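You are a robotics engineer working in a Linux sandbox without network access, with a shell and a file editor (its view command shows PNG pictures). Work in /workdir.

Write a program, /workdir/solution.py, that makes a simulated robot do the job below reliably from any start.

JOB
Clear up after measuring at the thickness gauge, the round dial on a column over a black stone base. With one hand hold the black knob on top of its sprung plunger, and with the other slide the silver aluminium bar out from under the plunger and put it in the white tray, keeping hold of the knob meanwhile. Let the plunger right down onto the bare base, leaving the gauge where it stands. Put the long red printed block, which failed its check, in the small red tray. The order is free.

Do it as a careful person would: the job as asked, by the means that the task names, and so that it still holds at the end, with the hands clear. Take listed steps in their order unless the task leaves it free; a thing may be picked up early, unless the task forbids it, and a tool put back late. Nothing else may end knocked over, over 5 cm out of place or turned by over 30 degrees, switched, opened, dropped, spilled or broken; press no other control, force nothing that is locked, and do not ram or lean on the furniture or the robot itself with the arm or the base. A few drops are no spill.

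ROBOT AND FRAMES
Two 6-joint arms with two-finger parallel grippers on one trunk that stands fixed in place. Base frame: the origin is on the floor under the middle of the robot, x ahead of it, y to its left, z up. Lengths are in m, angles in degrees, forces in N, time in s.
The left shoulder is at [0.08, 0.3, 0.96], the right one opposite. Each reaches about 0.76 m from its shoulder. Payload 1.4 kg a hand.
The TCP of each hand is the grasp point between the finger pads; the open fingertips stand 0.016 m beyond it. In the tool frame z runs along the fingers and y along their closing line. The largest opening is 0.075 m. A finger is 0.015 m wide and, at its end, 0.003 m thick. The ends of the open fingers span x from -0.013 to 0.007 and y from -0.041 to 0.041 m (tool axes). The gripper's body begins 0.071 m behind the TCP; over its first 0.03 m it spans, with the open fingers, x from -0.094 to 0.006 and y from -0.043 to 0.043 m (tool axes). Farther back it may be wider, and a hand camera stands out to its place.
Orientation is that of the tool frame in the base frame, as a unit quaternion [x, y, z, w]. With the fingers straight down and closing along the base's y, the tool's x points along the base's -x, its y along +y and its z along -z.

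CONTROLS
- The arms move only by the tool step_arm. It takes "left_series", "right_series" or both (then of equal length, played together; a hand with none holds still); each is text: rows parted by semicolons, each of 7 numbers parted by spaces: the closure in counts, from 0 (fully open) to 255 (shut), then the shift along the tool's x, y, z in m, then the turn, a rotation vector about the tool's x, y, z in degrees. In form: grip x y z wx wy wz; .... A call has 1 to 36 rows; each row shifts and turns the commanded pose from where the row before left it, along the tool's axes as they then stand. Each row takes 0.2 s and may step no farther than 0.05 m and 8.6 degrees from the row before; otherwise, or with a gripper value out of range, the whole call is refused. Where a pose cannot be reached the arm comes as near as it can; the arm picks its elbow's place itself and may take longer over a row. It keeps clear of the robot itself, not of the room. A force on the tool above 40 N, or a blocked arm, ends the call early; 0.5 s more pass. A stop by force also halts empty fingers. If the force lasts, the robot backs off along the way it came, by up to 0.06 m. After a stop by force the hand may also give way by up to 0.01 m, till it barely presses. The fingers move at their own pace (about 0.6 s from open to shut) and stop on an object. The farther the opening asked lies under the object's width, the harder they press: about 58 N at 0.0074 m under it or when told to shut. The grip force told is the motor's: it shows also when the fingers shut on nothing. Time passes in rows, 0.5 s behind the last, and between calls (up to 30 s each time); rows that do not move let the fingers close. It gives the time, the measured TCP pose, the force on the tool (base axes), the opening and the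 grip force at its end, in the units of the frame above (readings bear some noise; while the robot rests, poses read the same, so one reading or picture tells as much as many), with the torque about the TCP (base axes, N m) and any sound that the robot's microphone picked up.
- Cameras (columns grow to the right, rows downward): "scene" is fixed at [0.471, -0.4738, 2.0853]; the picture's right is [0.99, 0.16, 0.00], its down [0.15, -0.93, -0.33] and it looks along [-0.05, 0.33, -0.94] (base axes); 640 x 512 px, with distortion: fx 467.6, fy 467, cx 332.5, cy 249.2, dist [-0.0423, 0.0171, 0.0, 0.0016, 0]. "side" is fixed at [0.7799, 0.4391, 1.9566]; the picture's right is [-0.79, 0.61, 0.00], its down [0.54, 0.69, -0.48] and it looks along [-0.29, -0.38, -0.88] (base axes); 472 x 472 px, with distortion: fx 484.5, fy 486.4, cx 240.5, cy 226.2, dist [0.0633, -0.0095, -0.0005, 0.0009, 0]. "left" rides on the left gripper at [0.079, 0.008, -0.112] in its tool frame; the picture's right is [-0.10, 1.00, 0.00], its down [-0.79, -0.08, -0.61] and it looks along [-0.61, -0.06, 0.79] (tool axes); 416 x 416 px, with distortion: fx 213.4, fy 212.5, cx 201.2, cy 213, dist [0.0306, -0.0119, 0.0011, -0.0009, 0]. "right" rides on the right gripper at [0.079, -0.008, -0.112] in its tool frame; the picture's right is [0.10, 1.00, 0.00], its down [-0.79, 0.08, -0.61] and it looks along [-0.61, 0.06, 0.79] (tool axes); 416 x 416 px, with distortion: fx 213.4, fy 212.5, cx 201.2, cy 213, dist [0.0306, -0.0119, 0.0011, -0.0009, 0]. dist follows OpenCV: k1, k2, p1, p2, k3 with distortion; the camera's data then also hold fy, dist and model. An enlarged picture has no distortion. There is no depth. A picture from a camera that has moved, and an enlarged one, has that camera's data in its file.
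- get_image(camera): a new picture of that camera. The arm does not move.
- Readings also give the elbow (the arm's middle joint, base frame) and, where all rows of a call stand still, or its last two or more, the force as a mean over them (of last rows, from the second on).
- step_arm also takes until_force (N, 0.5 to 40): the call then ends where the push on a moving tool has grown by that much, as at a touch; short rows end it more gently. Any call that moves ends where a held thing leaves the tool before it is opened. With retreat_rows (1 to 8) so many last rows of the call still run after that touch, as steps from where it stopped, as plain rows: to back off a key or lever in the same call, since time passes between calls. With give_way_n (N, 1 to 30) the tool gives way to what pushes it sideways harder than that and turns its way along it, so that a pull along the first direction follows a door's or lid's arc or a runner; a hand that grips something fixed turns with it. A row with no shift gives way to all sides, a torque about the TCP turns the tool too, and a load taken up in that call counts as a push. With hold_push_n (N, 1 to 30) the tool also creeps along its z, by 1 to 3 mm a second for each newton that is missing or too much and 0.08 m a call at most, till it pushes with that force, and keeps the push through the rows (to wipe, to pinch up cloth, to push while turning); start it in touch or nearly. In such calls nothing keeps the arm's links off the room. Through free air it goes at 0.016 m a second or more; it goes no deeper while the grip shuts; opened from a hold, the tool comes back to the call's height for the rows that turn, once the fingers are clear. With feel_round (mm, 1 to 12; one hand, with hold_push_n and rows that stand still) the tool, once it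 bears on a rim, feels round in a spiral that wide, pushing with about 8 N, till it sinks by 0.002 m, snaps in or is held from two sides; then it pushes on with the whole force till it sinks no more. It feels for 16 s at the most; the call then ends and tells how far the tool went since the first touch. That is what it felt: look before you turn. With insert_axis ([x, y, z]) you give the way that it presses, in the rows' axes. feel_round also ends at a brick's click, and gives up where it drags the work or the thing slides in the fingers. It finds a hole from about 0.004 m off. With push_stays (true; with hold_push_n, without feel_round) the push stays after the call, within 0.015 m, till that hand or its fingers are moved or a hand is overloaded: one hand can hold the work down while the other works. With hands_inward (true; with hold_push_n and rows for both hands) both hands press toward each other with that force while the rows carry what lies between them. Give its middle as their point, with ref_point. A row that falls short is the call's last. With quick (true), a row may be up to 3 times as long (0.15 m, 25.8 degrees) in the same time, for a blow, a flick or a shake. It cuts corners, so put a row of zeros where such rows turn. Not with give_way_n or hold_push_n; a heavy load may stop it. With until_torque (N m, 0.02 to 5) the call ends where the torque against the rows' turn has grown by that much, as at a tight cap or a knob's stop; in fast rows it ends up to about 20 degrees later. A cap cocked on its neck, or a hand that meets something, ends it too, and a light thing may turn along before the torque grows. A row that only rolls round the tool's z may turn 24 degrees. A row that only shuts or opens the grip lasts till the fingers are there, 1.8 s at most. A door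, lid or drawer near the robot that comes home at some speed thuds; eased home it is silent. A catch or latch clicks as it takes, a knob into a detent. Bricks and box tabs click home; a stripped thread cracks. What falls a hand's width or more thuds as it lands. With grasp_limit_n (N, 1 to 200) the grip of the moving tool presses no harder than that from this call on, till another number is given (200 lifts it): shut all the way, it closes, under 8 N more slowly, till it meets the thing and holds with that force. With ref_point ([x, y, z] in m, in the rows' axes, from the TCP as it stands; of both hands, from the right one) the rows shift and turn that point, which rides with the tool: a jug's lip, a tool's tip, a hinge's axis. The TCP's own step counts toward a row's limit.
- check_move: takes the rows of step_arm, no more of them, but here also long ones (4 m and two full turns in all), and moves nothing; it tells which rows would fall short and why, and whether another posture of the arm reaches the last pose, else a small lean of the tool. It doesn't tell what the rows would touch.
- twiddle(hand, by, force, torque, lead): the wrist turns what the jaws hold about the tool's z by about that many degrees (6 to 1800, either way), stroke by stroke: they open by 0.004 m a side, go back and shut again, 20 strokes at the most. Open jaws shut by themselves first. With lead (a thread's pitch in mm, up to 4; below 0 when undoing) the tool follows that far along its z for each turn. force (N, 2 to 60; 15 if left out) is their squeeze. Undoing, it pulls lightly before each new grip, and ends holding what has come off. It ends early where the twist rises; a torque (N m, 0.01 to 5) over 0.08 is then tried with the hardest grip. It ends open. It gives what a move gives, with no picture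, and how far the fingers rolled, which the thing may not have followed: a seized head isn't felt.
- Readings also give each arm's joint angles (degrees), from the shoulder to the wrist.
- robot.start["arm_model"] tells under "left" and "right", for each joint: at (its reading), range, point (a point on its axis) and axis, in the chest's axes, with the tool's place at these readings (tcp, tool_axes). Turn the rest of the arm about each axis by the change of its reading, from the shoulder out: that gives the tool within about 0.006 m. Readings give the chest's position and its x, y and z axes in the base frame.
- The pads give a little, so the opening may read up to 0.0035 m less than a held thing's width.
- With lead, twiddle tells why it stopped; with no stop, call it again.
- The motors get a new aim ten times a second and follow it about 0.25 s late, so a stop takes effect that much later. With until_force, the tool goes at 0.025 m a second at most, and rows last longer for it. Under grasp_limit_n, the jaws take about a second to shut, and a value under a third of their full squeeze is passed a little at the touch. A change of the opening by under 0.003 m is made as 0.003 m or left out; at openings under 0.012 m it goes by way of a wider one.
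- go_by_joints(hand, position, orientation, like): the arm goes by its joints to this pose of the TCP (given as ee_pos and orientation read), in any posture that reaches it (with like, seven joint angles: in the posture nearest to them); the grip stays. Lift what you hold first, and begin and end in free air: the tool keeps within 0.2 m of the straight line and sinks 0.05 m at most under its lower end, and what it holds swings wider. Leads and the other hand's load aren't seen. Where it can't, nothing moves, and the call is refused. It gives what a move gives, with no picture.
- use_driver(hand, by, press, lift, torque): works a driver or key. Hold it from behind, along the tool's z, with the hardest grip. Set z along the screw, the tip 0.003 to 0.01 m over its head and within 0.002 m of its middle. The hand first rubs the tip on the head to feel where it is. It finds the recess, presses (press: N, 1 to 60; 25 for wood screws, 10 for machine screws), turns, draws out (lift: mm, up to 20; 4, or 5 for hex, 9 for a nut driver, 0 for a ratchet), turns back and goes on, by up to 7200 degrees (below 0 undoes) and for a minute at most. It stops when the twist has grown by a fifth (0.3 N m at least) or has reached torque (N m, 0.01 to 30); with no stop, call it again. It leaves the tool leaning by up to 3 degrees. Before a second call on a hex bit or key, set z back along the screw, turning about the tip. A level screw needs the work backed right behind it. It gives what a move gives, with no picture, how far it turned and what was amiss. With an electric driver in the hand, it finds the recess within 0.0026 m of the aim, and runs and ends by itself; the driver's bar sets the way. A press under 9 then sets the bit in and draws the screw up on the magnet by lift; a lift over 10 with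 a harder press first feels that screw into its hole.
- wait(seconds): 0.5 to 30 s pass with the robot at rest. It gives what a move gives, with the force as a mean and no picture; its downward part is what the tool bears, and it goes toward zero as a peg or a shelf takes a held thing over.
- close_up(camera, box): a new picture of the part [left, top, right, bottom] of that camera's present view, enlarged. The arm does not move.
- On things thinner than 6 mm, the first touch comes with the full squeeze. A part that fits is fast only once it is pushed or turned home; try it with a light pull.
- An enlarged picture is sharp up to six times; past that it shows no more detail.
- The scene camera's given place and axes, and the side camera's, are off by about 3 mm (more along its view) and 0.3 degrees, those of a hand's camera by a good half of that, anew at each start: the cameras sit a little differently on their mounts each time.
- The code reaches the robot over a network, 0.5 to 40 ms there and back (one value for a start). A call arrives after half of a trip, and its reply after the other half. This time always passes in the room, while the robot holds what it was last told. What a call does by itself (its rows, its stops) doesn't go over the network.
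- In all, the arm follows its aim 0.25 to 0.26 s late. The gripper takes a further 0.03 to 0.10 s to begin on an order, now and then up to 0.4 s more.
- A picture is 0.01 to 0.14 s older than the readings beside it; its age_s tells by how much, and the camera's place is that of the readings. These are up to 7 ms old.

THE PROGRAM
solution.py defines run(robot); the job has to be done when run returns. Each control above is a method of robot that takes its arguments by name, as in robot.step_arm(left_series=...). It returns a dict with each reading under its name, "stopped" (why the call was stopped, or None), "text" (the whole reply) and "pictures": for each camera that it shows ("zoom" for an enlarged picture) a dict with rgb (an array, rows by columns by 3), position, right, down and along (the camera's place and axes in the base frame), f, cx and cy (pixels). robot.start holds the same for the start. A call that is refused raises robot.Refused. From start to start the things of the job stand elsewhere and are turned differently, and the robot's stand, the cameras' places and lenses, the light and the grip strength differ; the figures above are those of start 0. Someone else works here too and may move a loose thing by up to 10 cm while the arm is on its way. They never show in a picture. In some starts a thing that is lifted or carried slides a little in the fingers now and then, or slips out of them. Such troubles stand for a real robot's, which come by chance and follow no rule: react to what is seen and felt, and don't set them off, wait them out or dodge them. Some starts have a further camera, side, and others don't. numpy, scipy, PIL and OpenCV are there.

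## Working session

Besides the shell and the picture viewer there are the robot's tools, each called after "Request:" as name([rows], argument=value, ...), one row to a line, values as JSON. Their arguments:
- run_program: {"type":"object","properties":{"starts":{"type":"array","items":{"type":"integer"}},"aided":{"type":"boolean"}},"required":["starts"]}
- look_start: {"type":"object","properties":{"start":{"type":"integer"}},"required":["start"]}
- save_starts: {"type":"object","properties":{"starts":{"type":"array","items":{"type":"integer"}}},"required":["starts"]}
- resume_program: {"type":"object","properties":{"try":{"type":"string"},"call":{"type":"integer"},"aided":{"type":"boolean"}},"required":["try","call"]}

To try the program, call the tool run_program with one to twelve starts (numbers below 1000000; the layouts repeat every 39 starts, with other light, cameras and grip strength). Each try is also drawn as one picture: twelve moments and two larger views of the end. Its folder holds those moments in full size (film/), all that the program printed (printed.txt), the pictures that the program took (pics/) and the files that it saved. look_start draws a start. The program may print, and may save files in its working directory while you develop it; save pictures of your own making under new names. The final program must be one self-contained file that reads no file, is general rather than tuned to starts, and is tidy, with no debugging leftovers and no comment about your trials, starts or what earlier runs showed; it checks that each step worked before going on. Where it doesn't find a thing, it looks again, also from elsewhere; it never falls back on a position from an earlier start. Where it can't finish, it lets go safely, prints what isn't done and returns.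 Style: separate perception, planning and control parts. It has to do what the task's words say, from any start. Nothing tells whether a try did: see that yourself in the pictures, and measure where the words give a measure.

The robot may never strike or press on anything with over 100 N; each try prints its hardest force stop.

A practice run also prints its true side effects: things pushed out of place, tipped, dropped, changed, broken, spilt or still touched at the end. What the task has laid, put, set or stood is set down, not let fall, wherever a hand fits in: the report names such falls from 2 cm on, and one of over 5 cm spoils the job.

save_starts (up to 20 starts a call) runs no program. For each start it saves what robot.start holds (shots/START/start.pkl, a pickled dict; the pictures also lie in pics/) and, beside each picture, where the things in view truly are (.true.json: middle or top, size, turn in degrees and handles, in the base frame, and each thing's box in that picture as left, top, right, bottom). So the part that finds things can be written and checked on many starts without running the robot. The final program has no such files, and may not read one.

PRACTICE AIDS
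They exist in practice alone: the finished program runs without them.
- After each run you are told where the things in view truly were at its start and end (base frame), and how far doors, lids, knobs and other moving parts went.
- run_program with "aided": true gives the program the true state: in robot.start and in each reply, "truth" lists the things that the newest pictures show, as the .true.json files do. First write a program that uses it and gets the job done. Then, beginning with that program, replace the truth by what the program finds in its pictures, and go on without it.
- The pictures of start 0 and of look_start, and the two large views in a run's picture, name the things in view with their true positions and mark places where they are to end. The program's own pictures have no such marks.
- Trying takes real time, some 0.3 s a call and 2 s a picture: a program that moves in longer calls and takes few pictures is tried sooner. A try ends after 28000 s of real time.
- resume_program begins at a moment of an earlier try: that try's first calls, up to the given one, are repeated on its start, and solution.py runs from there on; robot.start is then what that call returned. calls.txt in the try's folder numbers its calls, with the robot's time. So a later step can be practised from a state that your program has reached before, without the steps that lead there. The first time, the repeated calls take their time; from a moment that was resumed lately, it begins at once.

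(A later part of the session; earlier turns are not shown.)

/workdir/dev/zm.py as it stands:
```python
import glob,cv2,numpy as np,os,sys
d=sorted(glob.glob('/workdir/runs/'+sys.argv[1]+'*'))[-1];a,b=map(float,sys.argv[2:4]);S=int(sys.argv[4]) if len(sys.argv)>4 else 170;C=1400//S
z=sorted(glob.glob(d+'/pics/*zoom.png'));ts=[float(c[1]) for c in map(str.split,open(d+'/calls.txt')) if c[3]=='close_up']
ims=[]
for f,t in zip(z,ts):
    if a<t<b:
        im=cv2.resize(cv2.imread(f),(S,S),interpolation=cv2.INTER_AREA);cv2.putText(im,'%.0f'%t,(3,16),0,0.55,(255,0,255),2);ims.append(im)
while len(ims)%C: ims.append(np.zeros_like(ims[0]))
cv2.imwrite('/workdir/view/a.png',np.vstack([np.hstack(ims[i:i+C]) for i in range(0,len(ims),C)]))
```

```bash
cd /workdir/runs; cat 038_start824/log.txt | cut -c1-190 | grep -v "settle\|creep" | sed -n 1,260p
```

```text
   4.3 locate r gauge
   4.3 park r 
   5.2   examine#0 scene gauge 0.28 [ 0.356 -0.262  0.975] -31 [0.28 0.03 0.14]
   5.2   examine#1 scene gauge 0.24 [ 0.377 -0.218  0.975] -25 [0.24 0.02 0.13]
   5.2   examine#2 scene gauge 0.17 [0.501 0.104 0.975] 81 [0.17 0.76 0.09]
   5.2   examine#3 scene gauge 0.27 [ 0.281 -0.163  0.975] -34 [0.27 0.09 0.24]
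   5.2   examine#4 scene gauge 0.29 [ 0.33  -0.196  0.975] -34 [0.29 0.06 0.18]
   5.2   examine#5 scene gauge 0.52 [0.525 0.076 0.975] -0 [0.52 0.72 0.76]
   5.2   examine#6 scene gauge 0.17 [0.501 0.105 0.975] 80 [0.17 0.76 0.09]
   5.2   examine#7 scene red tray 0.63 [ 0.477 -0.328  0.873] -6 [0.63]
   5.2   examine#8 scene block -0.29 [ 0.707 -0.175  0.872] 16 [0.27]
   5.2   examine#9 scene block -0.17 [ 0.598 -0.256  0.872] 67 [0.39]
   5.2   examine#10 scene block -0.19 [ 0.589 -0.278  0.872] 67 [0.4]
   5.2   examine#11 scene block -0.17 [ 0.605 -0.24   0.872] 67 [0.41]
   5.2   examine#12 scene block -0.34 [ 0.665 -0.187  0.872] 16 [0.3]
   5.2   examine#13 scene block -0.19 [ 0.624 -0.358  0.872] -62 [0.38]
   5.2   examine#14 scene block -0.31 [ 0.706 -0.183  0.88 ] 16 [0.27]
   5.2   examine#15 scene block -0.08 [ 0.615 -0.377  0.88 ] -61 [0.39]
   5.2   examine#16 scene block -0.29 [ 0.764 -0.205  0.88 ] -36 [0.35]
   5.2   examine#17 scene block -0.53 [ 0.61  -0.296  0.88 ] 67 [0.28]
   5.2   examine#18 scene block -0.68 [ 0.616 -0.281  0.88 ] 67 [0.27]
   5.2   examine#19 scene block -0.35 [ 0.663 -0.188  0.88 ] 16 [0.3]
   5.2   examine#21 side block 0.75 [ 0.565 -0.288  0.872] -90 [0.29]
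   5.2   examine#22 scene white tray 0.19 [ 0.522 -0.242  0.88 ] 90 [0.19]
   5.2   examine#23 scene white tray 0.20 [ 0.51  -0.303  0.88 ] 74 [0.2]
   5.2   examine#24 scene white tray 0.33 [0.558 0.301 0.88 ] 63 [0.33]
   5.2   examine#25 scene white tray 0.14 [0.795 0.179 0.88 ] -13 [0.14]
   5.2   examine#26 side white tray 0.31 [0.568 0.235 0.88 ] 69 [0.31]
   5.2   examine#27 side white tray 0.29 [0.566 0.276 0.88 ] -26 [0.29]
   5.2 put r block,red tray
   5.2 trace r block
   5.2 locate r block
   5.2   examine#28 scene block -0.13 [ 0.562 -0.281  0.872] -91 [0.27]
   5.2   examine#30 side block 0.76 [ 0.565 -0.288  0.872] -90 [0.3]
   5.2 pick r block,red tray
   5.2 locate r red tray
   5.2   examine#31 scene red tray 0.64 [ 0.477 -0.328  0.873] -6 [0.64]
   5.2   examine#32 side red tray 0.71 [ 0.483 -0.334  0.873] -6 [0.71]
   5.2    plan choose_grasp w40 o75 hp[160.  50.] x0
  25.8    open r [] 75.0 0.2
  25.8 view r block
  28.1   mount right 0.81 [ 0.2 -1.7 -0.1]
  28.1   look#34 r block 0 [0.69] [267] corr [0. 0. 0.] [0. 0. 0.] own [ 0.3  0.9 -0.6]
  30.9   look#35 r block 0 [0.7] [267] corr [0. 0. 0.] [0. 0. 0.] own [ 0.4  1.  -0.4]
  30.9 SETBACK the block is not where it was
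  30.9 recover l 
  30.9 recover r 
  30.9 put r block,red tray
  30.9 trace r block
  30.9 inspect r block
  32.0    open r [] 75.0 0.0
  34.1   look#36 r red tray 1 [0.85] [264] corr [-7.5 -2.1 -3.5] [-1.4  2.7 -0.6] own [0.4 0.  0. ]
  34.1   round#37 0.021 True 0.77/228 [ 0.562 -0.28   0.871] tilt 1
  34.1 pick r block,red tray
  34.1 locate r red tray
  34.1   examine#38 side red tray 0.72 [ 0.483 -0.334  0.873] -6 [0.72]
  34.1    plan choose_grasp w40 o75 hp[160.  50.] x0
  49.4    open r [] 75.0 0.1
  49.4 view r block
  52.2   look#39 r block 1 [0.8] [286] corr [-1.1 -0.5  1.4] [ 1.7 -0.3  0.1] own [ 0.1  0.3 -0.3]
  52.2    plan choose_grasp w40 o75 hp[160.  50.] x0
  52.2 reach_down r block
  54.0    open r ['75.0'] 75.0 0.1
  56.0   look#40 r block 1 [0.81] [354] corr [ 1.8 -3.6  2. ] [-0.3  0.7  0. ] own [-0.4  0.3 -0.3]
  56.0 align r block
  58.9   look#41 r block 1 [0.79] [414] corr [-0.1  0.5 -1.2] [-0.1  0.1  0.1] own [-0.  -0.1 -0.1]
  58.9 descend r 
  61.9 take r block
  64.5    grip r (40,) 39.4 34.4
  64.5 depart r 
  66.4 lay r red tray
  66.4 carry_over r red tray
  71.2    load 0.81/130 [-1.8 -0.8  0.4] 1.0
  71.2   look#42 r red tray 1 [0.67] [305] corr [-0.9  1.8 -0.8] [1.  0.  0.1] own [ 0.1 -0.  -0.1]
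  71.2 align r red tray
  74.3    load 0.84/150 [-0.1  0.2 -1.3] 3.5
  74.3   look#43 r red tray 1 [0.59] [327] corr [ 0.5  0.2 -0.1] [-0.1  0.  -0. ] own [-0.1 -0.   0. ]
  76.4    load 0.84/154 [0. 0. 0.] 0.1
  76.4   look#44 r red tray 1 [0.64] [339] corr [0.4 1.1 0.2] [ 0.1 -0.2  0.1] own [-0.  -0.2 -0.1]
  76.4 descend r 
  81.2 let_go r 
  82.2    open r ['43.0'] 41.8 0.1
  82.2 rise_from r red tray
  84.0 depart r 
  85.1   look#45 r red tray 1 [0.59] [527] corr [-0.5 -0.2 -0.2] [-0.4 -0.3  0.9] own [ 0.9  0.2 -4.9]
  85.1   round#46 0.021 True 0.90/169 [ 0.481 -0.326  0.876] tilt 1
  85.1 stand_down l 
  85.1 stand_down r 
  85.1    plan end_grasp w20 o40 hp[ 0. 28.] x-48 c1.1
  85.1    plan end_grasp w20 o40 hp[180.  36.] x48 c0.8
  85.1 park l 
  90.8 locate l white tray
  90.8 park l 
  93.0   examine#47 scene white tray 0.33 [0.558 0.301 0.88 ] 63 [0.33]
  93.0   examine#48 scene white tray 0.18 [0.501 0.215 0.88 ] 0 [0.18]
  93.0   examine#49 scene white tray 0.14 [0.795 0.179 0.88 ] -13 [0.14]
  93.0   examine#50 scene white tray 0.19 [ 0.531 -0.246  0.88 ] 67 [0.19]
  93.0   examine#51 side white tray 0.24 [0.573 0.291 0.88 ] -24 [0.24]
  93.0   examine#52 side white tray 0.28 [0.571 0.248 0.88 ] -94 [0.28]
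  93.0   examine#53 left white tray 0.34 [0.514 0.2   0.88 ] -3 [0.34]
  93.0   examine#54 left white tray 0.46 [0.647 0.293 0.88 ] -25 [0.46]
  93.0 park l 
 102.4   examine#55 scene white tray 0.17 [0.501 0.215 0.88 ] 0 [0.17]
 102.4   examine#56 scene white tray 0.33 [0.558 0.301 0.88 ] 63 [0.33]
 102.4   examine#57 scene white tray 0.14 [0.795 0.179 0.88 ] -13 [0.14]
 102.4   examine#58 side white tray 0.30 [0.568 0.258 0.88 ] 81 [0.3]
 102.4   examine#59 left white tray 0.20 [0.454 0.398 0.88 ] 55 [0.2]
 102.4   examine#60 left white tray 0.23 [0.503 0.693 0.88 ] 89 [0.23]
 102.4   examine#61 left white tray 0.36 [0.395 0.4   0.88 ] 0 [0.36]
 102.4   examine#62 left white tray 0.35 [0.407 0.493 0.88 ] 94 [0.44]
 102.4   examine#63 left white tray 0.19 [0.395 0.437 0.88 ] 83 [0.23]
 102.4   examine#64 left white tray 0.17 [0.485 0.432 0.88 ] 85 [0.17]
 102.4   examine#65 left white tray 0.38 [0.399 0.392 0.88 ] 89 [0.38]
 102.4 park l 
 113.8   examine#66 scene white tray 0.33 [0.558 0.301 0.88 ] 63 [0.33]
 113.8   examine#67 scene white tray 0.18 [0.501 0.215 0.88 ] 0 [0.18]
 113.8   examine#68 scene white tray 0.18 [ 0.531 -0.246  0.88 ] 67 [0.18]
 113.8   examine#69 scene white tray 0.15 [0.795 0.179 0.88 ] -13 [0.15]
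 113.8   examine#70 side white tray 0.31 [0.568 0.235 0.88 ] 68 [0.31]
 113.8   examine#71 left white tray 0.40 [0.682 0.041 0.88 ] -3 [0.4]
 113.8   examine#72 left white tray 0.36 [0.687 0.    0.88 ] 5 [0.36]
 113.8   examine#73 left white tray 0.48 [0.695 0.028 0.88 ] -89 [0.48]
 113.8   examine#74 left white tray 0.22 [0.506 0.18  0.88 ] 3 [0.22]
 113.8 SETBACK the white tray is not to be seen
 113.8 recover l 
 113.8 recover r 
 123.4 park l 
 126.2 locate l white tray
 126.2 park l 
 128.3   examine#75 scene white tray 0.29 [ 0.495 -0.294  0.88 ] 75 [0.29]
 128.3   examine#76 scene white tray 0.17 [ 0.516 -0.254  0.88 ] -20 [0.17]
 128.3   examine#77 scene white tray 0.33 [0.558 0.301 0.88 ] 63 [0.33]
 128.3   examine#78 scene white tray 0.17 [0.501 0.214 0.88 ] -0 [0.17]
 128.3   examine#79 scene white tray 0.18 [ 0.527 -0.247  0.88 ] 74 [0.18]
 128.3   examine#80 scene white tray 0.17 [ 0.507 -0.418  0.88 ] -90 [0.17]
 128.3   examine#81 side white tray 0.27 [0.57  0.249 0.88 ] -92 [0.27]
 128.3   examine#82 side white tray 0.25 [0.575 0.288 0.88 ] -26 [0.25]
 128.3   examine#83 side white tray 0.20 [ 0.501 -0.455  0.88 ] 87 [0.2]
 128.3   examine#84 left white tray 0.33 [0.515 0.201 0.88 ] -3 [0.33]
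 128.3   examine#85 left white tray 0.31 [0.633 0.304 0.88 ] 65 [0.31]
 128.3 park l 
 139.0   examine#86 scene white tray 0.24 [ 0.478 -0.288  0.88 ] 73 [0.24]
 139.0   examine#87 scene white tray 0.17 [0.501 0.215 0.88 ] 0 [0.17]
 139.0   examine#88 scene white tray 0.18 [ 0.516 -0.254  0.88 ] -20 [0.18]
 139.0   examine#89 scene white tray 0.32 [0.558 0.301 0.88 ] 63 [0.32]
 139.0   examine#90 scene white tray 0.17 [ 0.527 -0.247  0.88 ] 74 [0.17]
 139.0   examine#91 side white tray 0.33 [0.569 0.249 0.88 ] -91 [0.33]
 139.0   examine#92 side white tray 0.32 [0.5   0.297 0.88 ] -90 [0.32]
 139.0   examine#93 left white tray 0.40 [0.4   0.393 0.88 ] 87 [0.4]
 139.0   examine#94 left white tray 0.18 [0.453 0.399 0.88 ] 55 [0.18]
 139.0   examine#95 left white tray 0.36 [0.406 0.493 0.88 ] 93 [0.46]
 139.0   examine#96 left white tray 0.23 [0.501 0.687 0.88 ] 89 [0.23]
 139.0   examine#97 left white tray 0.43 [0.635 0.331 0.88 ] 57 [0.43]
 139.0   examine#98 left white tray 0.29 [0.398 0.512 0.88 ] 86 [0.33]
 139.0 park l 
 150.7   examine#99 scene white tray 0.16 [ 0.516 -0.254  0.88 ] -20 [0.16]
 150.7   examine#100 scene white tray 0.17 [0.501 0.214 0.88 ] 0 [0.17]
 150.7   examine#101 scene white tray 0.26 [ 0.478 -0.288  0.88 ] 73 [0.26]
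 150.7   examine#102 scene white tray 0.33 [0.558 0.301 0.88 ] 63 [0.33]
 150.7   examine#103 scene white tray 0.17 [ 0.528 -0.247  0.88 ] 74 [0.17]
 150.7   examine#104 scene white tray 0.17 [ 0.507 -0.419  0.88 ] -90 [0.17]
 150.7   examine#105 side white tray 0.29 [0.56  0.228 0.88 ] 84 [0.29]
 150.7   examine#106 side white tray 0.49 [0.562 0.285 0.88 ] 66 [0.49]
 150.7   examine#107 side white tray 0.20 [ 0.501 -0.459  0.88 ] 87 [0.2]
 150.7   examine#108 left white tray 0.43 [0.69  0.038 0.88 ] -3 [0.43]
 150.7   examine#109 left white tray 0.36 [ 0.689 -0.002  0.88 ] 6 [0.36]
 150.7   examine#110 left white tray 0.35 [0.684 0.032 0.88 ] -91 [0.35]
 150.7   examine#111 left white tray 0.22 [0.505 0.179 0.88 ] 1 [0.22]
 150.7 SETBACK the white tray is not to be seen
 150.7 recover l 
 150.7 recover r 
 150.7 park l 
 162.4 locate l white tray
 162.4 park l 
 164.6   examine#112 scene white tray 0.17 [ 0.516 -0.254  0.88 ] -20 [0.17]
 164.6   examine#113 scene white tray 0.26 [ 0.478 -0.288  0.88 ] 74 [0.26]
 164.6   examine#114 scene white tray 0.33 [0.558 0.301 0.88 ] 63 [0.33]
 164.6   examine#115 scene white tray 0.17 [0.501 0.215 0.88 ] -0 [0.17]
 164.6   examine#116 scene white tray 0.18 [ 0.526 -0.247  0.88 ] 74 [0.18]
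 164.6   examine#117 side white tray 0.20 [ 0.501 -0.458  0.88 ] 87 [0.2]
 164.6   examine#118 left white tray 0.33 [0.515 0.199 0.88 ] -3 [0.33]
 164.6   examine#119 left white tray 0.67 [0.656 0.308 0.88 ] 64 [0.67]
 164.6 locate r gauge
 164.6   examine#120 scene gauge 0.50 [0.526 0.076 0.975] -0 [0.5  0.73 0.77]
 164.6   examine#121 side gauge 0.61 [0.528 0.064 0.975] 1 [0.61 0.74 0.64]
 164.6 spheres_at_knob r 
 164.6 choose_grip r 
 164.6    plan end_grasp w20 o40 hp[180.  36.] x48 c0.8
 164.6    plan end_grasp w20 o40 hp[180.  38.] x16 c0.7
 164.6 hold_knob r 
 164.6 choose_grip r 
 176.6    open r [] 75.0 0.1
 176.6 view r gauge,plunger,bar
 179.8   look#122 r gauge,plunger,bar 3 [0.61 0.76 0.61] [372  93 207] corr [-2.2 -3.7 -5.4] [-0.6  0.5 -0.2] own [-0.1 -0.   0.1 -0.1  0.2  0.2  0.1]
 182.3   look#123 r gauge,plunger 2 [0.71 0.67] [244  86] corr [-0.6  1.7 -0.7] [-0.3  0.2  0.1] own [-0.3  0.  -0.2  0.2]
 184.7   look#124 r gauge,plunger 2 [0.69 0.72] [297 121] corr [-0.7  1.6  0.2] [-0.1  0.1  0.3] own [ 0.   0.1 -0.4 -0.1]
 184.7 align r gauge,plunger
 186.0   look#125 r gauge,plunger 2 [0.7  0.74] [294 122] corr [ 0.1 -0.  -0. ] [0. 0. 0.] own [-0.1 -0.   0.  -0. ]
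 191.0    grip r (20,) 21.4 16.0
 191.0 trace l bar
 191.0 reach_for_bar l 
 191.0    plan end_grasp w20 o40 hp[180.  36.] x48 c0.8
 193.1    open l [] 75.0 0.0
 193.1 view l gauge,bar,plunger
 196.7   mount left 0.76 [-2.4 -0.3  0.9]
 196.7   look#127 l gauge,bar,plunger 3 [0.72 0.68 0.74] [389 160  58] corr [-2.9 -1.9 -7. ] [-0.3  4.9 -0.3] own [ 0.1 -0.3  0.  -0.3  0.2  0.1  0.3]
 196.7    plan end_grasp w20 o40 hp[180.  36.] x48 c0.8
 199.5    open l ['40.0'] 39.9 0.0
 201.3 close_in l 
 201.3   look#128 l gauge,bar,plunger 3 [0.64 0.61 0.61] [334  59  59] corr [1.8 2.6 0.5] [-0.2 -0.   0.2] own [ 0.1 -0.  -0.  -0.2 -0.2 -0.4 -0.1]
 201.3    plan end_grasp w20 o40 hp[180.  38.] x48 c0.7
 201.3 align l gauge,bar,plunger
 208.2   look#129 l gauge,bar,plunger 3 [0.63 0.67 0.76] [298  57  47] corr [-0.1  0.2 -2. ] [ 0.1  0.3 -0.1] own [ 0.1  0.  -0.  -0.1 -0.   0.   0.1]
 209.5   look#130 l gauge,bar,plunger 3 [0.61 0.66 0.8 ] [323  59  45] corr [-0.3 -1.3  0. ] [-0.1  0.  -0.2] own [ 0.  -0.   0.  -0.1  0.2  0.6  0.2]
 209.5 move_plunger r 
 214.5 slide_bar_out l 
 214.5 take_end l 
 214.5 take l bar
 216.4    grip l (40,) 19.2 33.9
 216.4    load 0.64/34 0.71/40 [-0.  -0.1  0.7] 0.4
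 216.4   look#131 l gauge,plunger 2 [0.71 0.72] [322  46] corr [-0.1 -0.  -0.1] [ 0. -0.  0.] own [-0.   0.1  0.  -0.1]
 221.7 let_go l 
 222.8    open l ['40.0'] 40.1 0.0
 222.8 close_in l 
 222.8   look#132 l gauge,bar,plunger 3 [0.62 0.71 0.6 ] [308 109  53] corr [ 0.2 -0.5  1. ] [ 0.  -0.3 -0.1] own [-0.1  1.1  0.3 -0.2  0.2  0.2 -0.1]
 222.8    plan end_grasp w20 o40 hp[180.  38.] x16 c0.7
 222.8 align l gauge,bar,plunger
 228.2   look#133 l gauge,bar,plunger 3 [0.6  0.75 0.73] [287  61  47] corr [ 0.9  2.4 -1.1] [0.2 0.2 0.2] own [-0.   0.1  0.1 -0.4 -0.2 -0.3 -0. ]
 232.2   look#134 l gauge,bar,plunger 3 [0.64 0.73 0.78] [304  67  47] corr [-0.  -0.3  1. ] [-0.2 -0.1 -0.1] own [ 0.   0.1 -0.  -0.1  0.1  0.   0.1]
 232.2 take_end l 
 232.2 take l bar
 234.4    grip l (40,) 19.4 37.5
 234.4    load 0.72/42 0.70/40 [-0.1 -0.1  0.1] 0.2
 234.4   look#135 l gauge,plunger 2 [0.68 0.7 ] [328  49] corr [0.1 0.1 0.2] [-0. -0.  0.] own [-0.1 -0.1 -0.1 -0.1]
 240.8 depart l 
 242.5 put l bar,white tray
 242.5 locate l white tray
 242.5   examine#136 scene white tray 0.00 [0.654 0.312 0.88 ] 64 [0.]
 242.5   examine#137 side white tray 0.08 [0.669 0.328 0.88 ] 64 [0.08]
 242.5 lay l white tray
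 242.5 carry_over l white tray
 250.9    load 0.58/54 0.73/51 [ 0.2  0.3 -0. ] 2.0
 250.9   look#138 l white tray 0 [0.17] [399] corr [0. 0. 0.] [0. 0. 0.] own [ 0.1 -0.2 -0.2]
 254.2    load 0.77/53 0.78/50 [-0.1  0.1 -1. ] 1.1
 254.2   look#139 l white tray 0 [0.15] [307] corr [0. 0. 0.] [0. 0. 0.] own [ 0.9  0.  -0.4]
 254.2 SETBACK the white tray is not where it was
 262.6 recover l 
 262.6 recover r 
 262.6 put l bar,white tray
 262.6 locate l white tray
 262.6   examine#140 scene white tray 0.00 [0.655 0.311 0.88 ] 64 [0.]
 262.6   examine#141 side white tray 0.08 [0.67  0.329 0.88 ] 66 [0.08]
 265.2   examine#142 scene white tray 0.00 [0.654 0.31  0.88 ] 63 [0.]
 265.2   examine#143 side white tray 0.07 [0.671 0.329 0.88 ] 68 [0.07]
 265.2   examine#144 scene white tray 0.25 [ 0.514 -0.297  0.88 ] 75 [0.25]
 265.2   examine#145 scene white tray 0.21 [ 0.508 -0.066  0.88 ] -90 [0.21]
 265.2   examine#146 scene white tray 0.18 [ 0.525 -0.246  0.88 ] 74 [0.18]
 265.2   examine#147 scene white tray 0.11 [ 0.496 -0.033  0.88 ] 0 [0.11]
 265.2   examine#148 side white tray 0.26 [ 0.502 -0.054  0.88 ] 88 [0.26]
 265.2   examine#149 side white tray 0.22 [ 0.501 -0.301  0.88 ] -92 [0.22]
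```

```bash
cd /workdir/runs; python - <<'E'
import cv2,numpy as np
d='038_start824/'
ims=[cv2.resize(cv2.imread(d+f),(460,400)) for f in ['pics/000_scene.png','pics/000_side.png','fit024.jpg','fit026.jpg','fit106.jpg','fit119.jpg','fit034.jpg','fit005.jpg','fit054.jpg']]
cv2.imwrite('/workdir/view/a.png',np.vstack([np.hstack(ims[i:i+3]) for i in (0,3,6)]))
E
```

```text
(no output)
```

View /workdir/view/a.png

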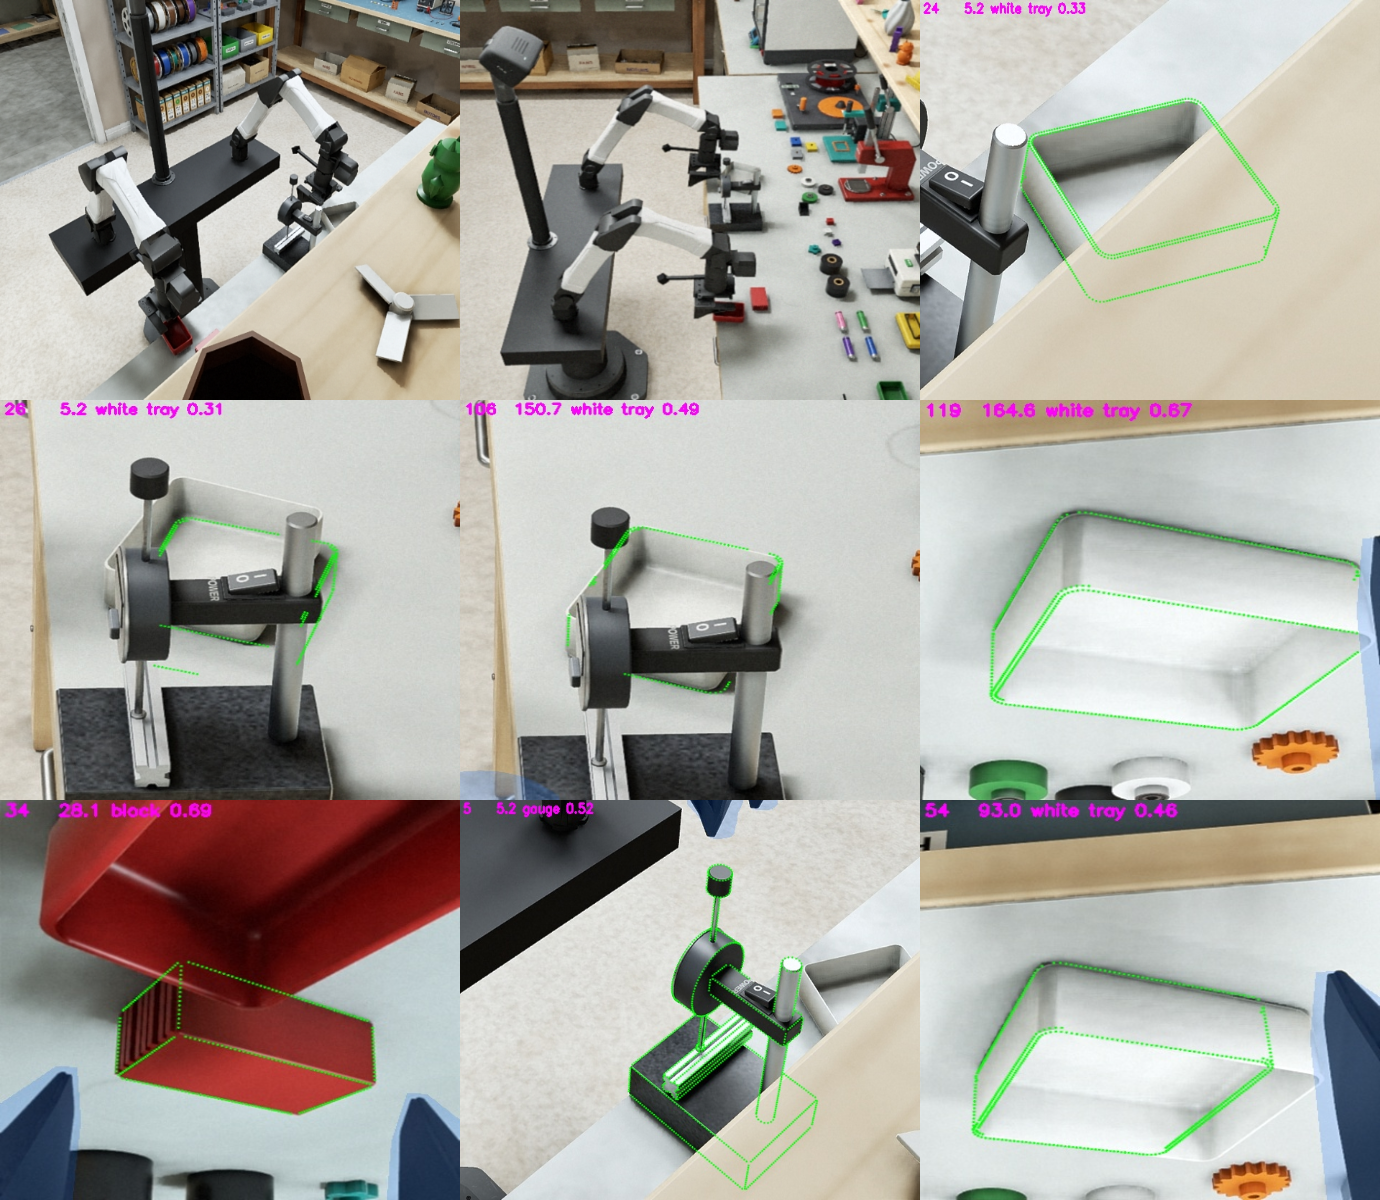

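```bash
cd /workdir/dev; cat src/20_picture.py src/25_search.py
```

```text
# ======================================================================================
# Perception: pictures, and fitting the shapes to the edges in them
# ======================================================================================

FAINT = 0.012                      # slope of log brightness per pixel that half counts as an edge
BY_CHANCE = 0.45                   # share of a thing's edges that a wrong fit may find borne out


def sample(image, uv):
    """Bilinear values of an image at a two-dimensional array of pixel positions."""
    return cv2.remap(image, uv.astype(np.float32), None, cv2.INTER_LINEAR)


class Picture:
    """An undistorted picture with its camera."""

    def __init__(self, data):
        self.rgb = np.asarray(data["rgb"])
        self.eye = np.array(data["position"], float)
        self.axes = np.array([data["right"], data["down"], data["along"]], float)
        self.f = data["f"]
        self.centre = np.array([data["cx"], data["cy"]]) - 0.5
        self.size = np.array(self.rgb.shape[1::-1])
        self.covered = np.zeros(self.rgb.shape[:2], np.uint8)
        self._slopes, self._fields = None, {}

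    def move(self, T):
        self.eye, self.axes = apply(T, self.eye), self.axes @ T[:3, :3].T

    def depth(self, points):
        return (points - self.eye) @ self.axes[2]

    def project(self, points):
        own = (points - self.eye) @ self.axes.T
        return self.centre + self.f * own[..., :2] / np.maximum(own[..., 2:], 0.01)

    def on_level(self, uv, z):
        """The points at height z that show at these pixels."""
        uv = np.asarray(uv, float)
        rays = (uv - self.centre) / self.f @ self.axes[:2] + self.axes[2]
        return self.eye + rays * (z - self.eye[2]) / rays[..., 2:]

    def fill(self, mask, points, value=1):
        """Paints the convex hull of some points."""
        hull = cv2.convexHull(np.round(self.project(points)).astype(np.int32))
        cv2.fillConvexPoly(mask, hull, value)

    def shows(self, points, border=3):
        """Which points lie in the picture and are not covered by the robot."""
        uv = np.round(self.project(points)).astype(int)
        inside = (uv >= border).all(1) & (uv < self.size - border).all(1) & (self.depth(points) > 0.02)
        uv = np.clip(uv, 0, self.size - 1)
        return inside & (self.covered[uv[:, 1], uv[:, 0]] == 0)

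    @property
    def slopes(self):
        """Slopes of each colour's log brightness along the columns and along the rows."""
        if self._slopes is None:
            level = cv2.GaussianBlur(np.log(self.rgb.astype(np.float32) + 25), (0, 0), 0.8)
            self._slopes = [cv2.Sobel(level, -1, 1 - k, k, scale=0.125) for k in (0, 1)]
        return self._slopes

    def edge_field(self, blur):
        """Thinned edges as blurred vectors of doubled angle; plain texture averages out in it."""
        if not self._fields:
            gx, gy = self.slopes
            doubled = np.dstack([(gx * gx - gy * gy).mean(2), (2 * gx * gy).mean(2)])
            doubled = cv2.GaussianBlur(doubled, (0, 0), 0.7)
            power = np.linalg.norm(doubled, axis=2) + 1e-12
            angle = np.arctan2(doubled[..., 1], doubled[..., 0]) / 2
            grid = np.dstack(np.meshgrid(*map(np.arange, self.size)))
            across = np.dstack([np.cos(angle), np.sin(angle)])
            crest = (power >= sample(power, grid + across)) & (power >= sample(power, grid - across))
            self._fields[0] = doubled * (crest / (power + FAINT ** 2))[..., None]
        if blur not in self._fields:
            self._fields[blur] = cv2.GaussianBlur(self._fields[0], (0, 0), blur) * np.float32(2.5 * blur)
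        return self._fields[blur]

    def edges_across(self, uv, normals, reach):
        """Offsets and strengths (0 to 1) of the edges that cross short lines along the normals."""
        offsets = np.arange(-reach, reach + 0.1, 0.5)
        tangents = normals[:, ::-1] * (1, -1)
        line = uv[:, None] + offsets[:, None] * normals[:, None]
        gx, gy = (sum(sample(g, line + k * tangents[:, None]) for k in (-1.5, 0, 1.5)) / 3 for g in self.slopes)
        nx, ny = normals[:, 0, None, None], normals[:, 1, None, None]
        across = np.sqrt(((gx * nx + gy * ny) ** 2).mean(2))
        lengthwise = np.sqrt(((gx * ny - gy * nx) ** 2).mean(2))
        before, here, after = across[:, :-2], across[:, 1:-1], across[:, 2:]
        power = np.maximum(here - 1.5 * lengthwise[:, 1:-1], 0) ** 2
        strength = power / (power + FAINT ** 2) * ((here >= before) & (here > after))
        fine = 0.25 * (after - before) / np.maximum(2 * here - before - after, 1e-9)
        return offsets[1:-1] + np.clip(fine, -0.25, 0.25), strength


class Freedoms:
    """Ways in which some of the fitted things may move together. Each row of twists is a
    shift (m) and a rotation vector (degrees) about the pivot, as large as is to be expected."""

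    def __init__(self, members, pivot, twists):
        self.members, self.pivot, self.twists = list(members), np.asarray(pivot), np.atleast_2d(twists)

    def motion(self, amounts):
        twist = amounts @ self.twists
        rotation = turn(twist[3:], 1)
        return pose(rotation, self.pivot - rotation @ self.pivot + twist[:3])

    def velocities(self, points):
        return self.twists[:, :3] + np.cross(np.radians(self.twists[:, 3:]), (points - self.pivot)[:, None])


def sliding(members, pivot, spread, spread_yaw):
    """The freedoms of things that lie on a level surface."""
    return Freedoms(members, pivot, np.diag([spread, spread, 0, 0, 0, spread_yaw])[[0, 1, 5]])


def floating(members, pivot, spread, spread_turn):
    return Freedoms(members, pivot, np.diag([spread] * 3 + [spread_turn] * 3))


class Fit:
    """Moves things within their freedoms until their edges lie on those of a picture.
    Afterwards .things holds them as found, .seen how many points of each one's edges are in
    view, and .support which share of these the picture bears out."""

    def __init__(self, picture, things, freedoms, blockers=()):
        self.picture, self.start, self.freedoms, self.blockers = picture, things, freedoms, list(blockers)
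        ends = np.cumsum([0] + [len(group.twists) for group in freedoms])
        self.slices = [slice(a, b) for a, b in zip(ends, ends[1:])]
        self.amounts, self.certainty = np.zeros(ends[-1]), np.eye(ends[-1])
        self.things, self.score = things, 0.0
        self.support, self.seen = np.zeros(len(things)), np.zeros(len(things), int)

    def placed(self, amounts):
        poses = [thing.pose for thing in self.start]
        for group, part in zip(self.freedoms, self.slices):
            motion = group.motion(amounts[part])
            for k in group.members:
                poses[k] = motion @ poses[k]
        return [thing.at(T) for thing, T in zip(self.start, poses)]

    def linearised(self, amounts, spacing):
        """Visible edge points: pixel, normal, owner, and the pixel's change with each amount."""
        picture, things = self.picture, self.placed(amounts)
        parts = [thing.edges(picture.eye, spacing * max(picture.depth(thing.middle), 0.08) / picture.f)
                 for thing in things]
        points, directions = (np.vstack(column) for column in zip(*parts))
        owner = np.repeat(np.arange(len(things)), [len(part[0]) for part in parts])
        uv = picture.project(points)
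        tangents = (picture.project(points + 1e-4 * directions) - uv) * (picture.depth(points) / picture.f)[:, None]
        length = np.linalg.norm(tangents, axis=1)
        keep = picture.shows(points) & (np.diff(np.cumsum(np.minimum(length / 0.5e-4, 1)) // 1, prepend=0) > 0)
        for thing in things + self.blockers:
            keep[keep] = ~thing.hides(picture.eye, points[keep])
        points, uv, owner = points[keep], uv[keep], owner[keep]
        normals = (tangents[keep] / length[keep, None])[:, ::-1] * (1, -1)
        change = np.zeros((len(uv), 2, len(amounts)))
        for group, part in zip(self.freedoms, self.slices):
            own = np.isin(owner, group.members)
            nudged = picture.project(points[own, None] + 0.01 * group.velocities(points[own]))
            change[own, :, part] = (nudged - uv[own, None]).transpose(0, 2, 1) / 0.01
        return uv, normals, owner, change

    def guesses(self, count):
        """The best few amounts from a random search that narrows over ever sharper edges."""
        uv, normals, _, change = self.linearised(self.amounts, 7)
        if len(uv) < 10:
            return []
        random = np.random.default_rng(0)
        pick = random.permutation(len(uv))[:220]
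        uv, normals, change = uv[pick], normals[pick], change[pick]
        doubled = np.stack([normals[:, 0] ** 2 - normals[:, 1] ** 2, 2 * normals[:, 0] * normals[:, 1]], 1)
        across = np.einsum("ni,nik->nk", normals, change)
        stiffness, ways = np.linalg.eigh(across.T @ across / len(uv))
        pixels = np.sqrt(np.maximum(stiffness, 1e-9))
        flat = change.reshape(-1, len(self.amounts)).T.astype(np.float32)

        def rate(amounts, blur):
            at = uv.astype(np.float32) + (amounts.astype(np.float32) @ flat).reshape(len(amounts), -1, 2)
            value = np.einsum("mni,ni->m", sample(self.picture.edge_field(blur), at), doubled) / len(uv)
            return value - 0.004 * (amounts ** 2).sum(1)

        def best(amounts, blur, most):
            order = amounts[np.argsort(-rate(amounts, blur))[:1500]]
            kept = []
            while len(order) and len(kept) < most:
                kept.append(order[0])
                order = order[np.linalg.norm((order - order[0]) @ ways * pixels, axis=1) > blur]
            return np.array(kept)

        blurs = [blur for blur in (8, 5, 3, 2, 1.5) if blur <= max(pixels.max() / 2, 2)]
        kept = best(1.3 * random.standard_normal((8000, len(self.amounts))), blurs[0], 80)
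        for blur, most in zip(np.repeat(blurs, 2), itertools.chain((60, 40, 30), itertools.repeat(20))):
            steps = random.standard_normal((4000, len(self.amounts))) * np.minimum(0.6 * blur / pixels, 0.6)
            kept = best(np.vstack([kept, kept[np.arange(4000) % len(kept)] + steps @ ways.T]), blur, most)
        return kept[:count]

    def refined(self, amounts, widths):
        """A copy whose edges are drawn onto the picture's, counting those within a narrowing width."""
        result = Fit(self.picture, self.start, self.freedoms, self.blockers)
        for width in widths:
            uv, normals, owner, change = self.linearised(amounts, 4)
            if len(uv) < 10:
                return result
            offsets, strength = self.picture.edges_across(uv, normals, np.ceil(3 * width + 1))
            across = np.einsum("ni,nik->nk", normals, change)
            step = np.zeros(len(amounts))
            for _ in range(4):
                near = strength * np.exp(-0.5 * ((offsets - (across @ step)[:, None]) / width) ** 2)
                total = near.sum(1)
                aim = (near * offsets).sum(1) / (total + 1e-9)
                weighted = across.T * (total / (total + 0.25)) * 0.1 / width ** 2
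                certainty = weighted @ across + np.eye(len(step))
                step = np.linalg.solve(certainty, weighted @ aim - amounts)
            amounts = amounts + step
        found = near.max(1)
        result.amounts, result.certainty, result.things = amounts, certainty, self.placed(amounts)
        result.seen = np.bincount(owner, minlength=len(self.start))
        result.support = np.bincount(owner, found, len(self.start)) / np.maximum(result.seen, 1)
        result.score = found.sum() / (len(found) + 10) - 0.003 * amounts @ amounts - result.clash
        return result

    def solved(self, tries=5):
        results = [self.refined(guess, (3, 2, 1.3)) for guess in [self.amounts, *self.guesses(tries)]]
        return self.refined(max(results, key=lambda result: result.score).amounts, (1.3, 1.0, 1.0))

    @property
    def clash(self):
        """What is taken off the support because things would pass through the walls of trays."""
        return max(overlap(self.things, self.blockers) - 0.001, 0) / 0.015

    @property
    def evidence(self):
        """By how many edge points the first thing is borne out beyond what chance gives."""
        return (self.support[0] - self.clash - BY_CHANCE) * self.seen[0]


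def likeliest(picture, guesses, freedom, blockers):
    """The best of the fits of one thing that start from several guesses."""
    return max((Fit(picture, [guess], [freedom], blockers).solved(3) for guess in guesses),
               key=lambda fit: fit.evidence)


# ======================================================================================
# Perception: where in a picture a thing may be
# ======================================================================================

MAP_CORNER, MAP_CELLS, MAP_STEP = np.array([0.2, -0.96]), (360, 850), 0.002
SEARCH_RADIUS = 0.82               # from the nearer shoulder
SEARCH_DEPTH = 0.36                # from the bench's front edge


def likeness(rgb, colour):
    """How well each pixel goes with a colour, from 0 to 1. Glare may lighten black and red."""
    r, g, b = np.moveaxis(rgb.astype(np.float32) + 6, -1, 0)
    if colour == "red":
        return np.clip(((r - g - np.abs(g - b)) / (r + g) - 0.04) / 0.08, 0, 1)
    lightness = (r + g + b) / np.percentile(r + g + b, 70)
    greyness = np.clip((np.minimum(np.minimum(r, g), b) / np.maximum(np.maximum(r, g), b) - 0.55) / 0.15, 0, 1)
    return greyness * (np.clip(1.5 - lightness, 0.5, 1) if colour == "black" else np.clip(lightness / 0.2 - 1, 0, 1))


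def colour_share(picture, thing, in_front=()):
    """How well the middle of a thing's place in a picture goes with its colour."""
    mask = np.zeros_like(picture.covered)
    picture.fill(mask, thing.middle + 0.8 * (thing.corners() - thing.middle))
    for other in in_front:
        picture.fill(mask, other.corners(), 0)
    mask = (mask > 0) & (picture.covered == 0)
    return likeness(picture.rgb, thing.colour)[mask].mean() if mask.any() else 0.0


def overflow(picture, thing, others):
    """What is taken off the block's support because its colour goes on beyond its outline."""
    if thing.name != BLOCK.name:
        return 0.0
    band, own = np.zeros_like(picture.covered), thing.solids[0].corners() - thing.size[2] / 2 * Z
    for margin, value in ((0.012, 1), (0.003, 0)):
        picture.fill(band, thing.middle + (own + margin * np.sign(own)) @ thing.pose[:3, :3].T, value)
    for other in others:
        if other.colour == thing.colour:
            picture.fill(band, other.corners(), 0)
    band = (band > 0) & (picture.covered == 0)
    return 1.5 * likeness(picture.rgb, thing.colour)[band].mean() if band.any() else 0.0


def open_share(picture, thing, others):
    """The share of a thing's edges that neither the robot nor other things would hide."""
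    points = thing.edges(picture.eye, 0.003)[0]
    points = points[~thing.hides(picture.eye, points)]
    return np.all([picture.shows(points)] + [~other.hides(picture.eye, points) for other in others], axis=0).mean()


def rectangles(picture, thing, height, bench, count):
    """Poses on the bench at which the picture shows the thing's footprint at the given height."""
    cells = np.dstack(np.meshgrid(*map(np.arange, MAP_CELLS)))
    ground = np.dstack([MAP_CORNER + MAP_STEP * cells, np.full(cells.shape[:2], BENCH + height)])
    uv = picture.project(ground)
    visible = picture.shows(ground.reshape(-1, 3)).reshape(cells.shape[:2])
    view = Picture(dict(rgb=sample(picture.rgb, uv), position=Z, right=X, down=Y, along=Z, f=1, cx=0, cy=0))
    field = view.edge_field(1.5) * visible[..., None]
    half = thing.size[:2] / 2
    coloured = sample(likeness(picture.rgb, thing.colour), uv) * visible
    weight = np.minimum(cv2.blur(coloured, (int(2 * half[1] / MAP_STEP),) * 2) / 0.7, 1)
    weight *= np.hypot(ground[..., 0] - 0.08, np.abs(ground[..., 1]) - 0.3) < SEARCH_RADIUS
    if bench is not None:
        depth = apply(inverse(bench), ground)[..., 0]
        weight *= (depth > 0.005) & (depth < SEARCH_DEPTH)

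    outline = along_outline(*half, 0.003, 0, MAP_STEP)
    reach = int(np.hypot(*half) / MAP_STEP) + 2
    best, best_yaw = np.zeros_like(coloured), np.zeros_like(coloured)
    for yaw in np.arange(-90, 90, 90 / int(reach * 0.6)):
        points, directions = (part @ turn(Z, yaw).T for part in np.hsplit(outline, 2))
        column, row = np.round(points[:, :2] / MAP_STEP + reach).astype(int).T
        angle = 2 * np.arctan2(directions[:, 0], -directions[:, 1])
        kernel = np.zeros((2 * reach + 1, 2 * reach + 1, 2), np.float32)
        np.add.at(kernel, (row, column), np.stack([np.cos(angle), np.sin(angle)], 1) / len(outline))
        match = sum(cv2.filter2D(field[..., k], -1, kernel[..., k]) for k in (0, 1))
        best_yaw[match > best] = yaw
        best = np.maximum(best, match)

    best *= weight
    found = []
    while len(found) < count and best.max() > 0.08:
        row, column = np.unravel_index(best.argmax(), best.shape)
        found.append(standing(*ground[row, column, :2], best_yaw[row, column]))
        cv2.circle(best, (int(column), int(row)), 4, 0, -1)
    return found


def candidates(picture, thing, bench, count):
    """The likeliest few places of a thing on the bench."""
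    rated = []
    for T in rectangles(picture, thing, brim(thing), bench, 80):
        fit = Fit(picture, [thing.at(T)], [sliding([0], T[:3, 3], 0.005, 3)])
        fit = fit.refined(fit.amounts, (1.5, 1.0))
        rated.append((fit.score * min(colour_share(picture, fit.things[0]) / 0.7, 1), fit.things[0]))
    best = []
    for _, found in sorted(rated, key=lambda pair: -pair[0]):
        if all(apart(found.pose, other.pose)[0] > 0.025 for other in best):
            best.append(found)
    return best[:count]


def settled(things, supports):
    """Things as they come to rest, let down where they are, on the bench and on what stands there."""
    def cells(points):
        return np.clip(2 * (points[..., :2] - MAP_CORNER) / MAP_STEP, 0, 2 * np.array(MAP_CELLS) - 1).astype(np.int32)

    heights = np.full(2 * np.flip(MAP_CELLS), BENCH)
    solids = [apply(support.pose, solid.corners()) for support in supports for solid in support.solids]
    for corners in sorted(solids, key=lambda corners: corners[:, 2].max()):
        if corners[:, 2].min() < BENCH + 0.01:
            cv2.fillConvexPoly(heights, cv2.convexHull(cells(corners)), corners[:, 2].max())
    for thing in things:
        spread = [np.linspace(-side / 2, side / 2, int(side / 0.002) + 1) for side in thing.size[:2]]
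        underside, tilt = np.array(list(itertools.product(*spread, [-thing.size[2] / 2]))), np.zeros(2)
        for step in (7, 1.2):
            tilts = tilt + step * np.array(list(itertools.product(range(-6, 7), repeat=2)))
            rotations = thing.resting().pose[:3, :3] @ Rotation.from_euler("YX", tilts, degrees=True).as_matrix()
            points = underside @ rotations.transpose(0, 2, 1) + (*thing.middle[:2], 0)
            column, row = np.moveaxis(cells(points), -1, 0)
            levels = (heights[row, column] - points[..., 2]).max(1)
            tilt, rotation = tilts[levels.argmin()], rotations[levels.argmin()]
        yield thing.at(pose(rotation, (*thing.middle[:2], levels.min())) @ pose(place=-thing.size[2] / 2 * Z))


def resting_places(thing, supports, reach):
    """Ways in which a thing may have come to rest within reach of where it was let go, the likeliest first."""
    flat = [bedded(thing, tray) for tray in supports if len(tray.walls) and is_over(thing, tray)]
    start = (flat + [thing])[0].resting().pose
    moves = itertools.product((0, -1 / 3, 1 / 3, -2 / 3, 2 / 3, -1, 1), (0, -0.4, 0.4), (0, -400, 400))
    yield from flat
    places = [start @ standing(*reach * np.array(move), 0) for move in moves]
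    yield from settled([shape.at(place) for shape in stances(thing) for place in places], supports)
```

```bash
cd /workdir/dev; python zm.py 037_start823 140 225 230; sed -n 108,150p ../runs/037_start823/calls.txt | tr '\n' ';'; cat dbg.py; cat resume.py
```

```text
108 119.3 s close_up;109 120.4 s close_up;110 141.9 s step_arm;111 141.9 s close_up;112 142.3 s close_up;113 142.6 s close_up;114 143.2 s close_up;115 174.1 s step_arm;116 186.2 s step_arm;117 187.7 s step_arm;118 187.8 s close_up;119 190.5 s wait;120 190.6 s close_up;121 191.8 s step_arm;122 193.9 s step_arm;123 194.0 s close_up;124 195.8 s close_up;125 196.1 s close_up;126 196.4 s close_up;127 203.0 s step_arm;128 203.0 s close_up;129 203.6 s close_up;130 204.1 s close_up;131 206.2 s close_up;132 206.8 s close_up;133 207.4 s close_up;134 208.1 s close_up;135 208.8 s close_up;136 211.0 s close_up;137 211.6 s close_up;138 212.1 s close_up;139 212.7 s close_up;140 213.2 s close_up;141 213.7 s close_up;142 214.2 s close_up;143 216.2 s close_up;144 216.8 s close_up;145 217.2 s close_up;146 220.0 s step_arm;147 220.0 s close_up;148 220.6 s close_up;149 221.1 s close_up;150 223.2 s close_up;import sys,json,glob,pickle,time,os
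import numpy as np,cv2
np.set_printoptions(precision=4,suppress=True,linewidth=170)
def source(upto='99'):
    return ''.join(open(f).read() for f in sorted(glob.glob('/workdir/dev/src/*.py')) if os.path.basename(f)[:2]<=upto)
exec(compile(source(),'solution_src','exec'),globals())
def loadpic(f):
    f=f.rsplit('.',1)[0] if f.endswith(('.png','.json')) else f
    d=json.load(open(f+'.json'));d['rgb']=cv2.imread(f+'.png')[:,:,::-1].copy();return Picture(d)
def draw(pic,things,blockers=(),scale=2,im=None,col=(0,255,0)):
    if im is None:
        im=pic.rgb[:,:,::-1].copy();im[pic.covered>0]=(im[pic.covered>0]*0.7+np.array([70,30,0])).astype(np.uint8)
        im=cv2.resize(im,None,fx=scale,fy=scale,interpolation=cv2.INTER_CUBIC)
    if things:
        uv=Fit(pic,things,[],blockers).linearised(np.zeros(0),4)[0]
        for u,v in (uv+0.5)*scale-0.5: cv2.circle(im,(int(round(u*16)),int(round(v*16))),int(8*scale),col,-1,cv2.LINE_AA,4)
    return im
def grid(ims,cols,out,size=None):
    if size: ims=[cv2.resize(i,None,fx=size/max(i.shape[:2]),fy=size/max(i.shape[:2]),interpolation=cv2.INTER_AREA) for i in ims]
    h=max(i.shape[0] for i in ims);w=max(i.shape[1] for i in ims)
    ims=[np.pad(i,((0,h-i.shape[0]),(0,w-i.shape[1]),(0,0))) for i in ims]
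    while len(ims)%cols: ims.append(np.zeros_like(ims[0]))
    cv2.imwrite(out,np.vstack([np.hstack(ims[i:i+cols]) for i in range(0,len(ims),cols)]))
def shot_truth(s):
    T={}
    for f in glob.glob(f'/workdir/shots/{s%39}/pics/*.true.json'):
        for t in json.load(open(f))['things']: T[t['name']]=t
    return T
def true_things(T):
    b=T['profile offcut'];k=T['thickness gauge lifting knob'];yaw=b['yaw']+90
    g=np.array(k['centre'])-turn(Z,yaw)@[PLUNGER_X,0,0] if 'thickness gauge' not in T else T['thickness gauge']['centre']
    G=standing(g[0],g[1],yaw)
    o={'gauge':GAUGE.at(G),'plunger':PLUNGER.at(G@pose(place=(PLUNGER_X,0,STONE+k['now']))),'bar':BAR.at(standing(*b['centre'][:2],b['yaw'],b['foot_top_z'][0]))}
    for n,th,dy in(('flake tray',WHITE_TRAY,90),('rough printed block',BLOCK,90),('red parts tray',RED_TRAY,0)):
        o[th.name]=th.at(standing(*T[n]['centre'][:2],T[n]['yaw']+dy))
    return o
KINDS={k.name:k for k in(GAUGE,PLUNGER,BAR,BLOCK,WHITE_TRAY,RED_TRAY,FINGERS)}
def runlog(n):
    d=sorted(glob.glob('/workdir/runs/'+n+'*'))[-1];return pickle.load(open(d+'/log.pkl','rb'))
def fitpic(e):
    p=Picture(dict(rgb=cv2.imdecode(e['rgb'],1),position=e['eye'],right=e['axes'][0],down=e['axes'][1],along=e['axes'][2],f=e['f'],cx=e['centre'][0]+.5,cy=e['centre'][1]+.5));p.covered=cv2.imdecode(e['cov'],0);return p
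th_=lambda l:[KINDS[n].at(T) for n,T in l]
def gam(im,g=0.6): return (255*(im/255.)**g).astype(np.uint8)
TN={'gauge':'thickness gauge','plunger':'thickness gauge lifting knob','bar':'profile offcut','white tray':'flake tray','block':'rough printed block','red tray':'red parts tray'}
def tru(e,name):
    for t in e['truth'] or []:
        if t['name']==TN[name]: return t
def refit(e,sub={}):
    g=lambda l:[sub.get(n,KINDS.get(n)).at(T) for n,T in l]
    return Fit(fitpic(e),g(e['start']),[Freedoms(*f) for f in e['fr']],g(e['bl'])).solved()

_run2=run
class _Rs:
    def __init__(s,r):
        s._r=r;s.start=dict(r.start);P=dict(s.start.get('pictures',{}))
        for c in('scene','side','left','right'):
            if c not in P:
                try: P.update(r.get_image(camera=c)['pictures'])
                except Exception as e: _print('no',c,e)
        s.start['pictures']=P
    def __getattr__(s,n): return getattr(s._r,n)
Job.clear_block=lambda self:None
def run(robot): _run2(_Rs(robot))
```

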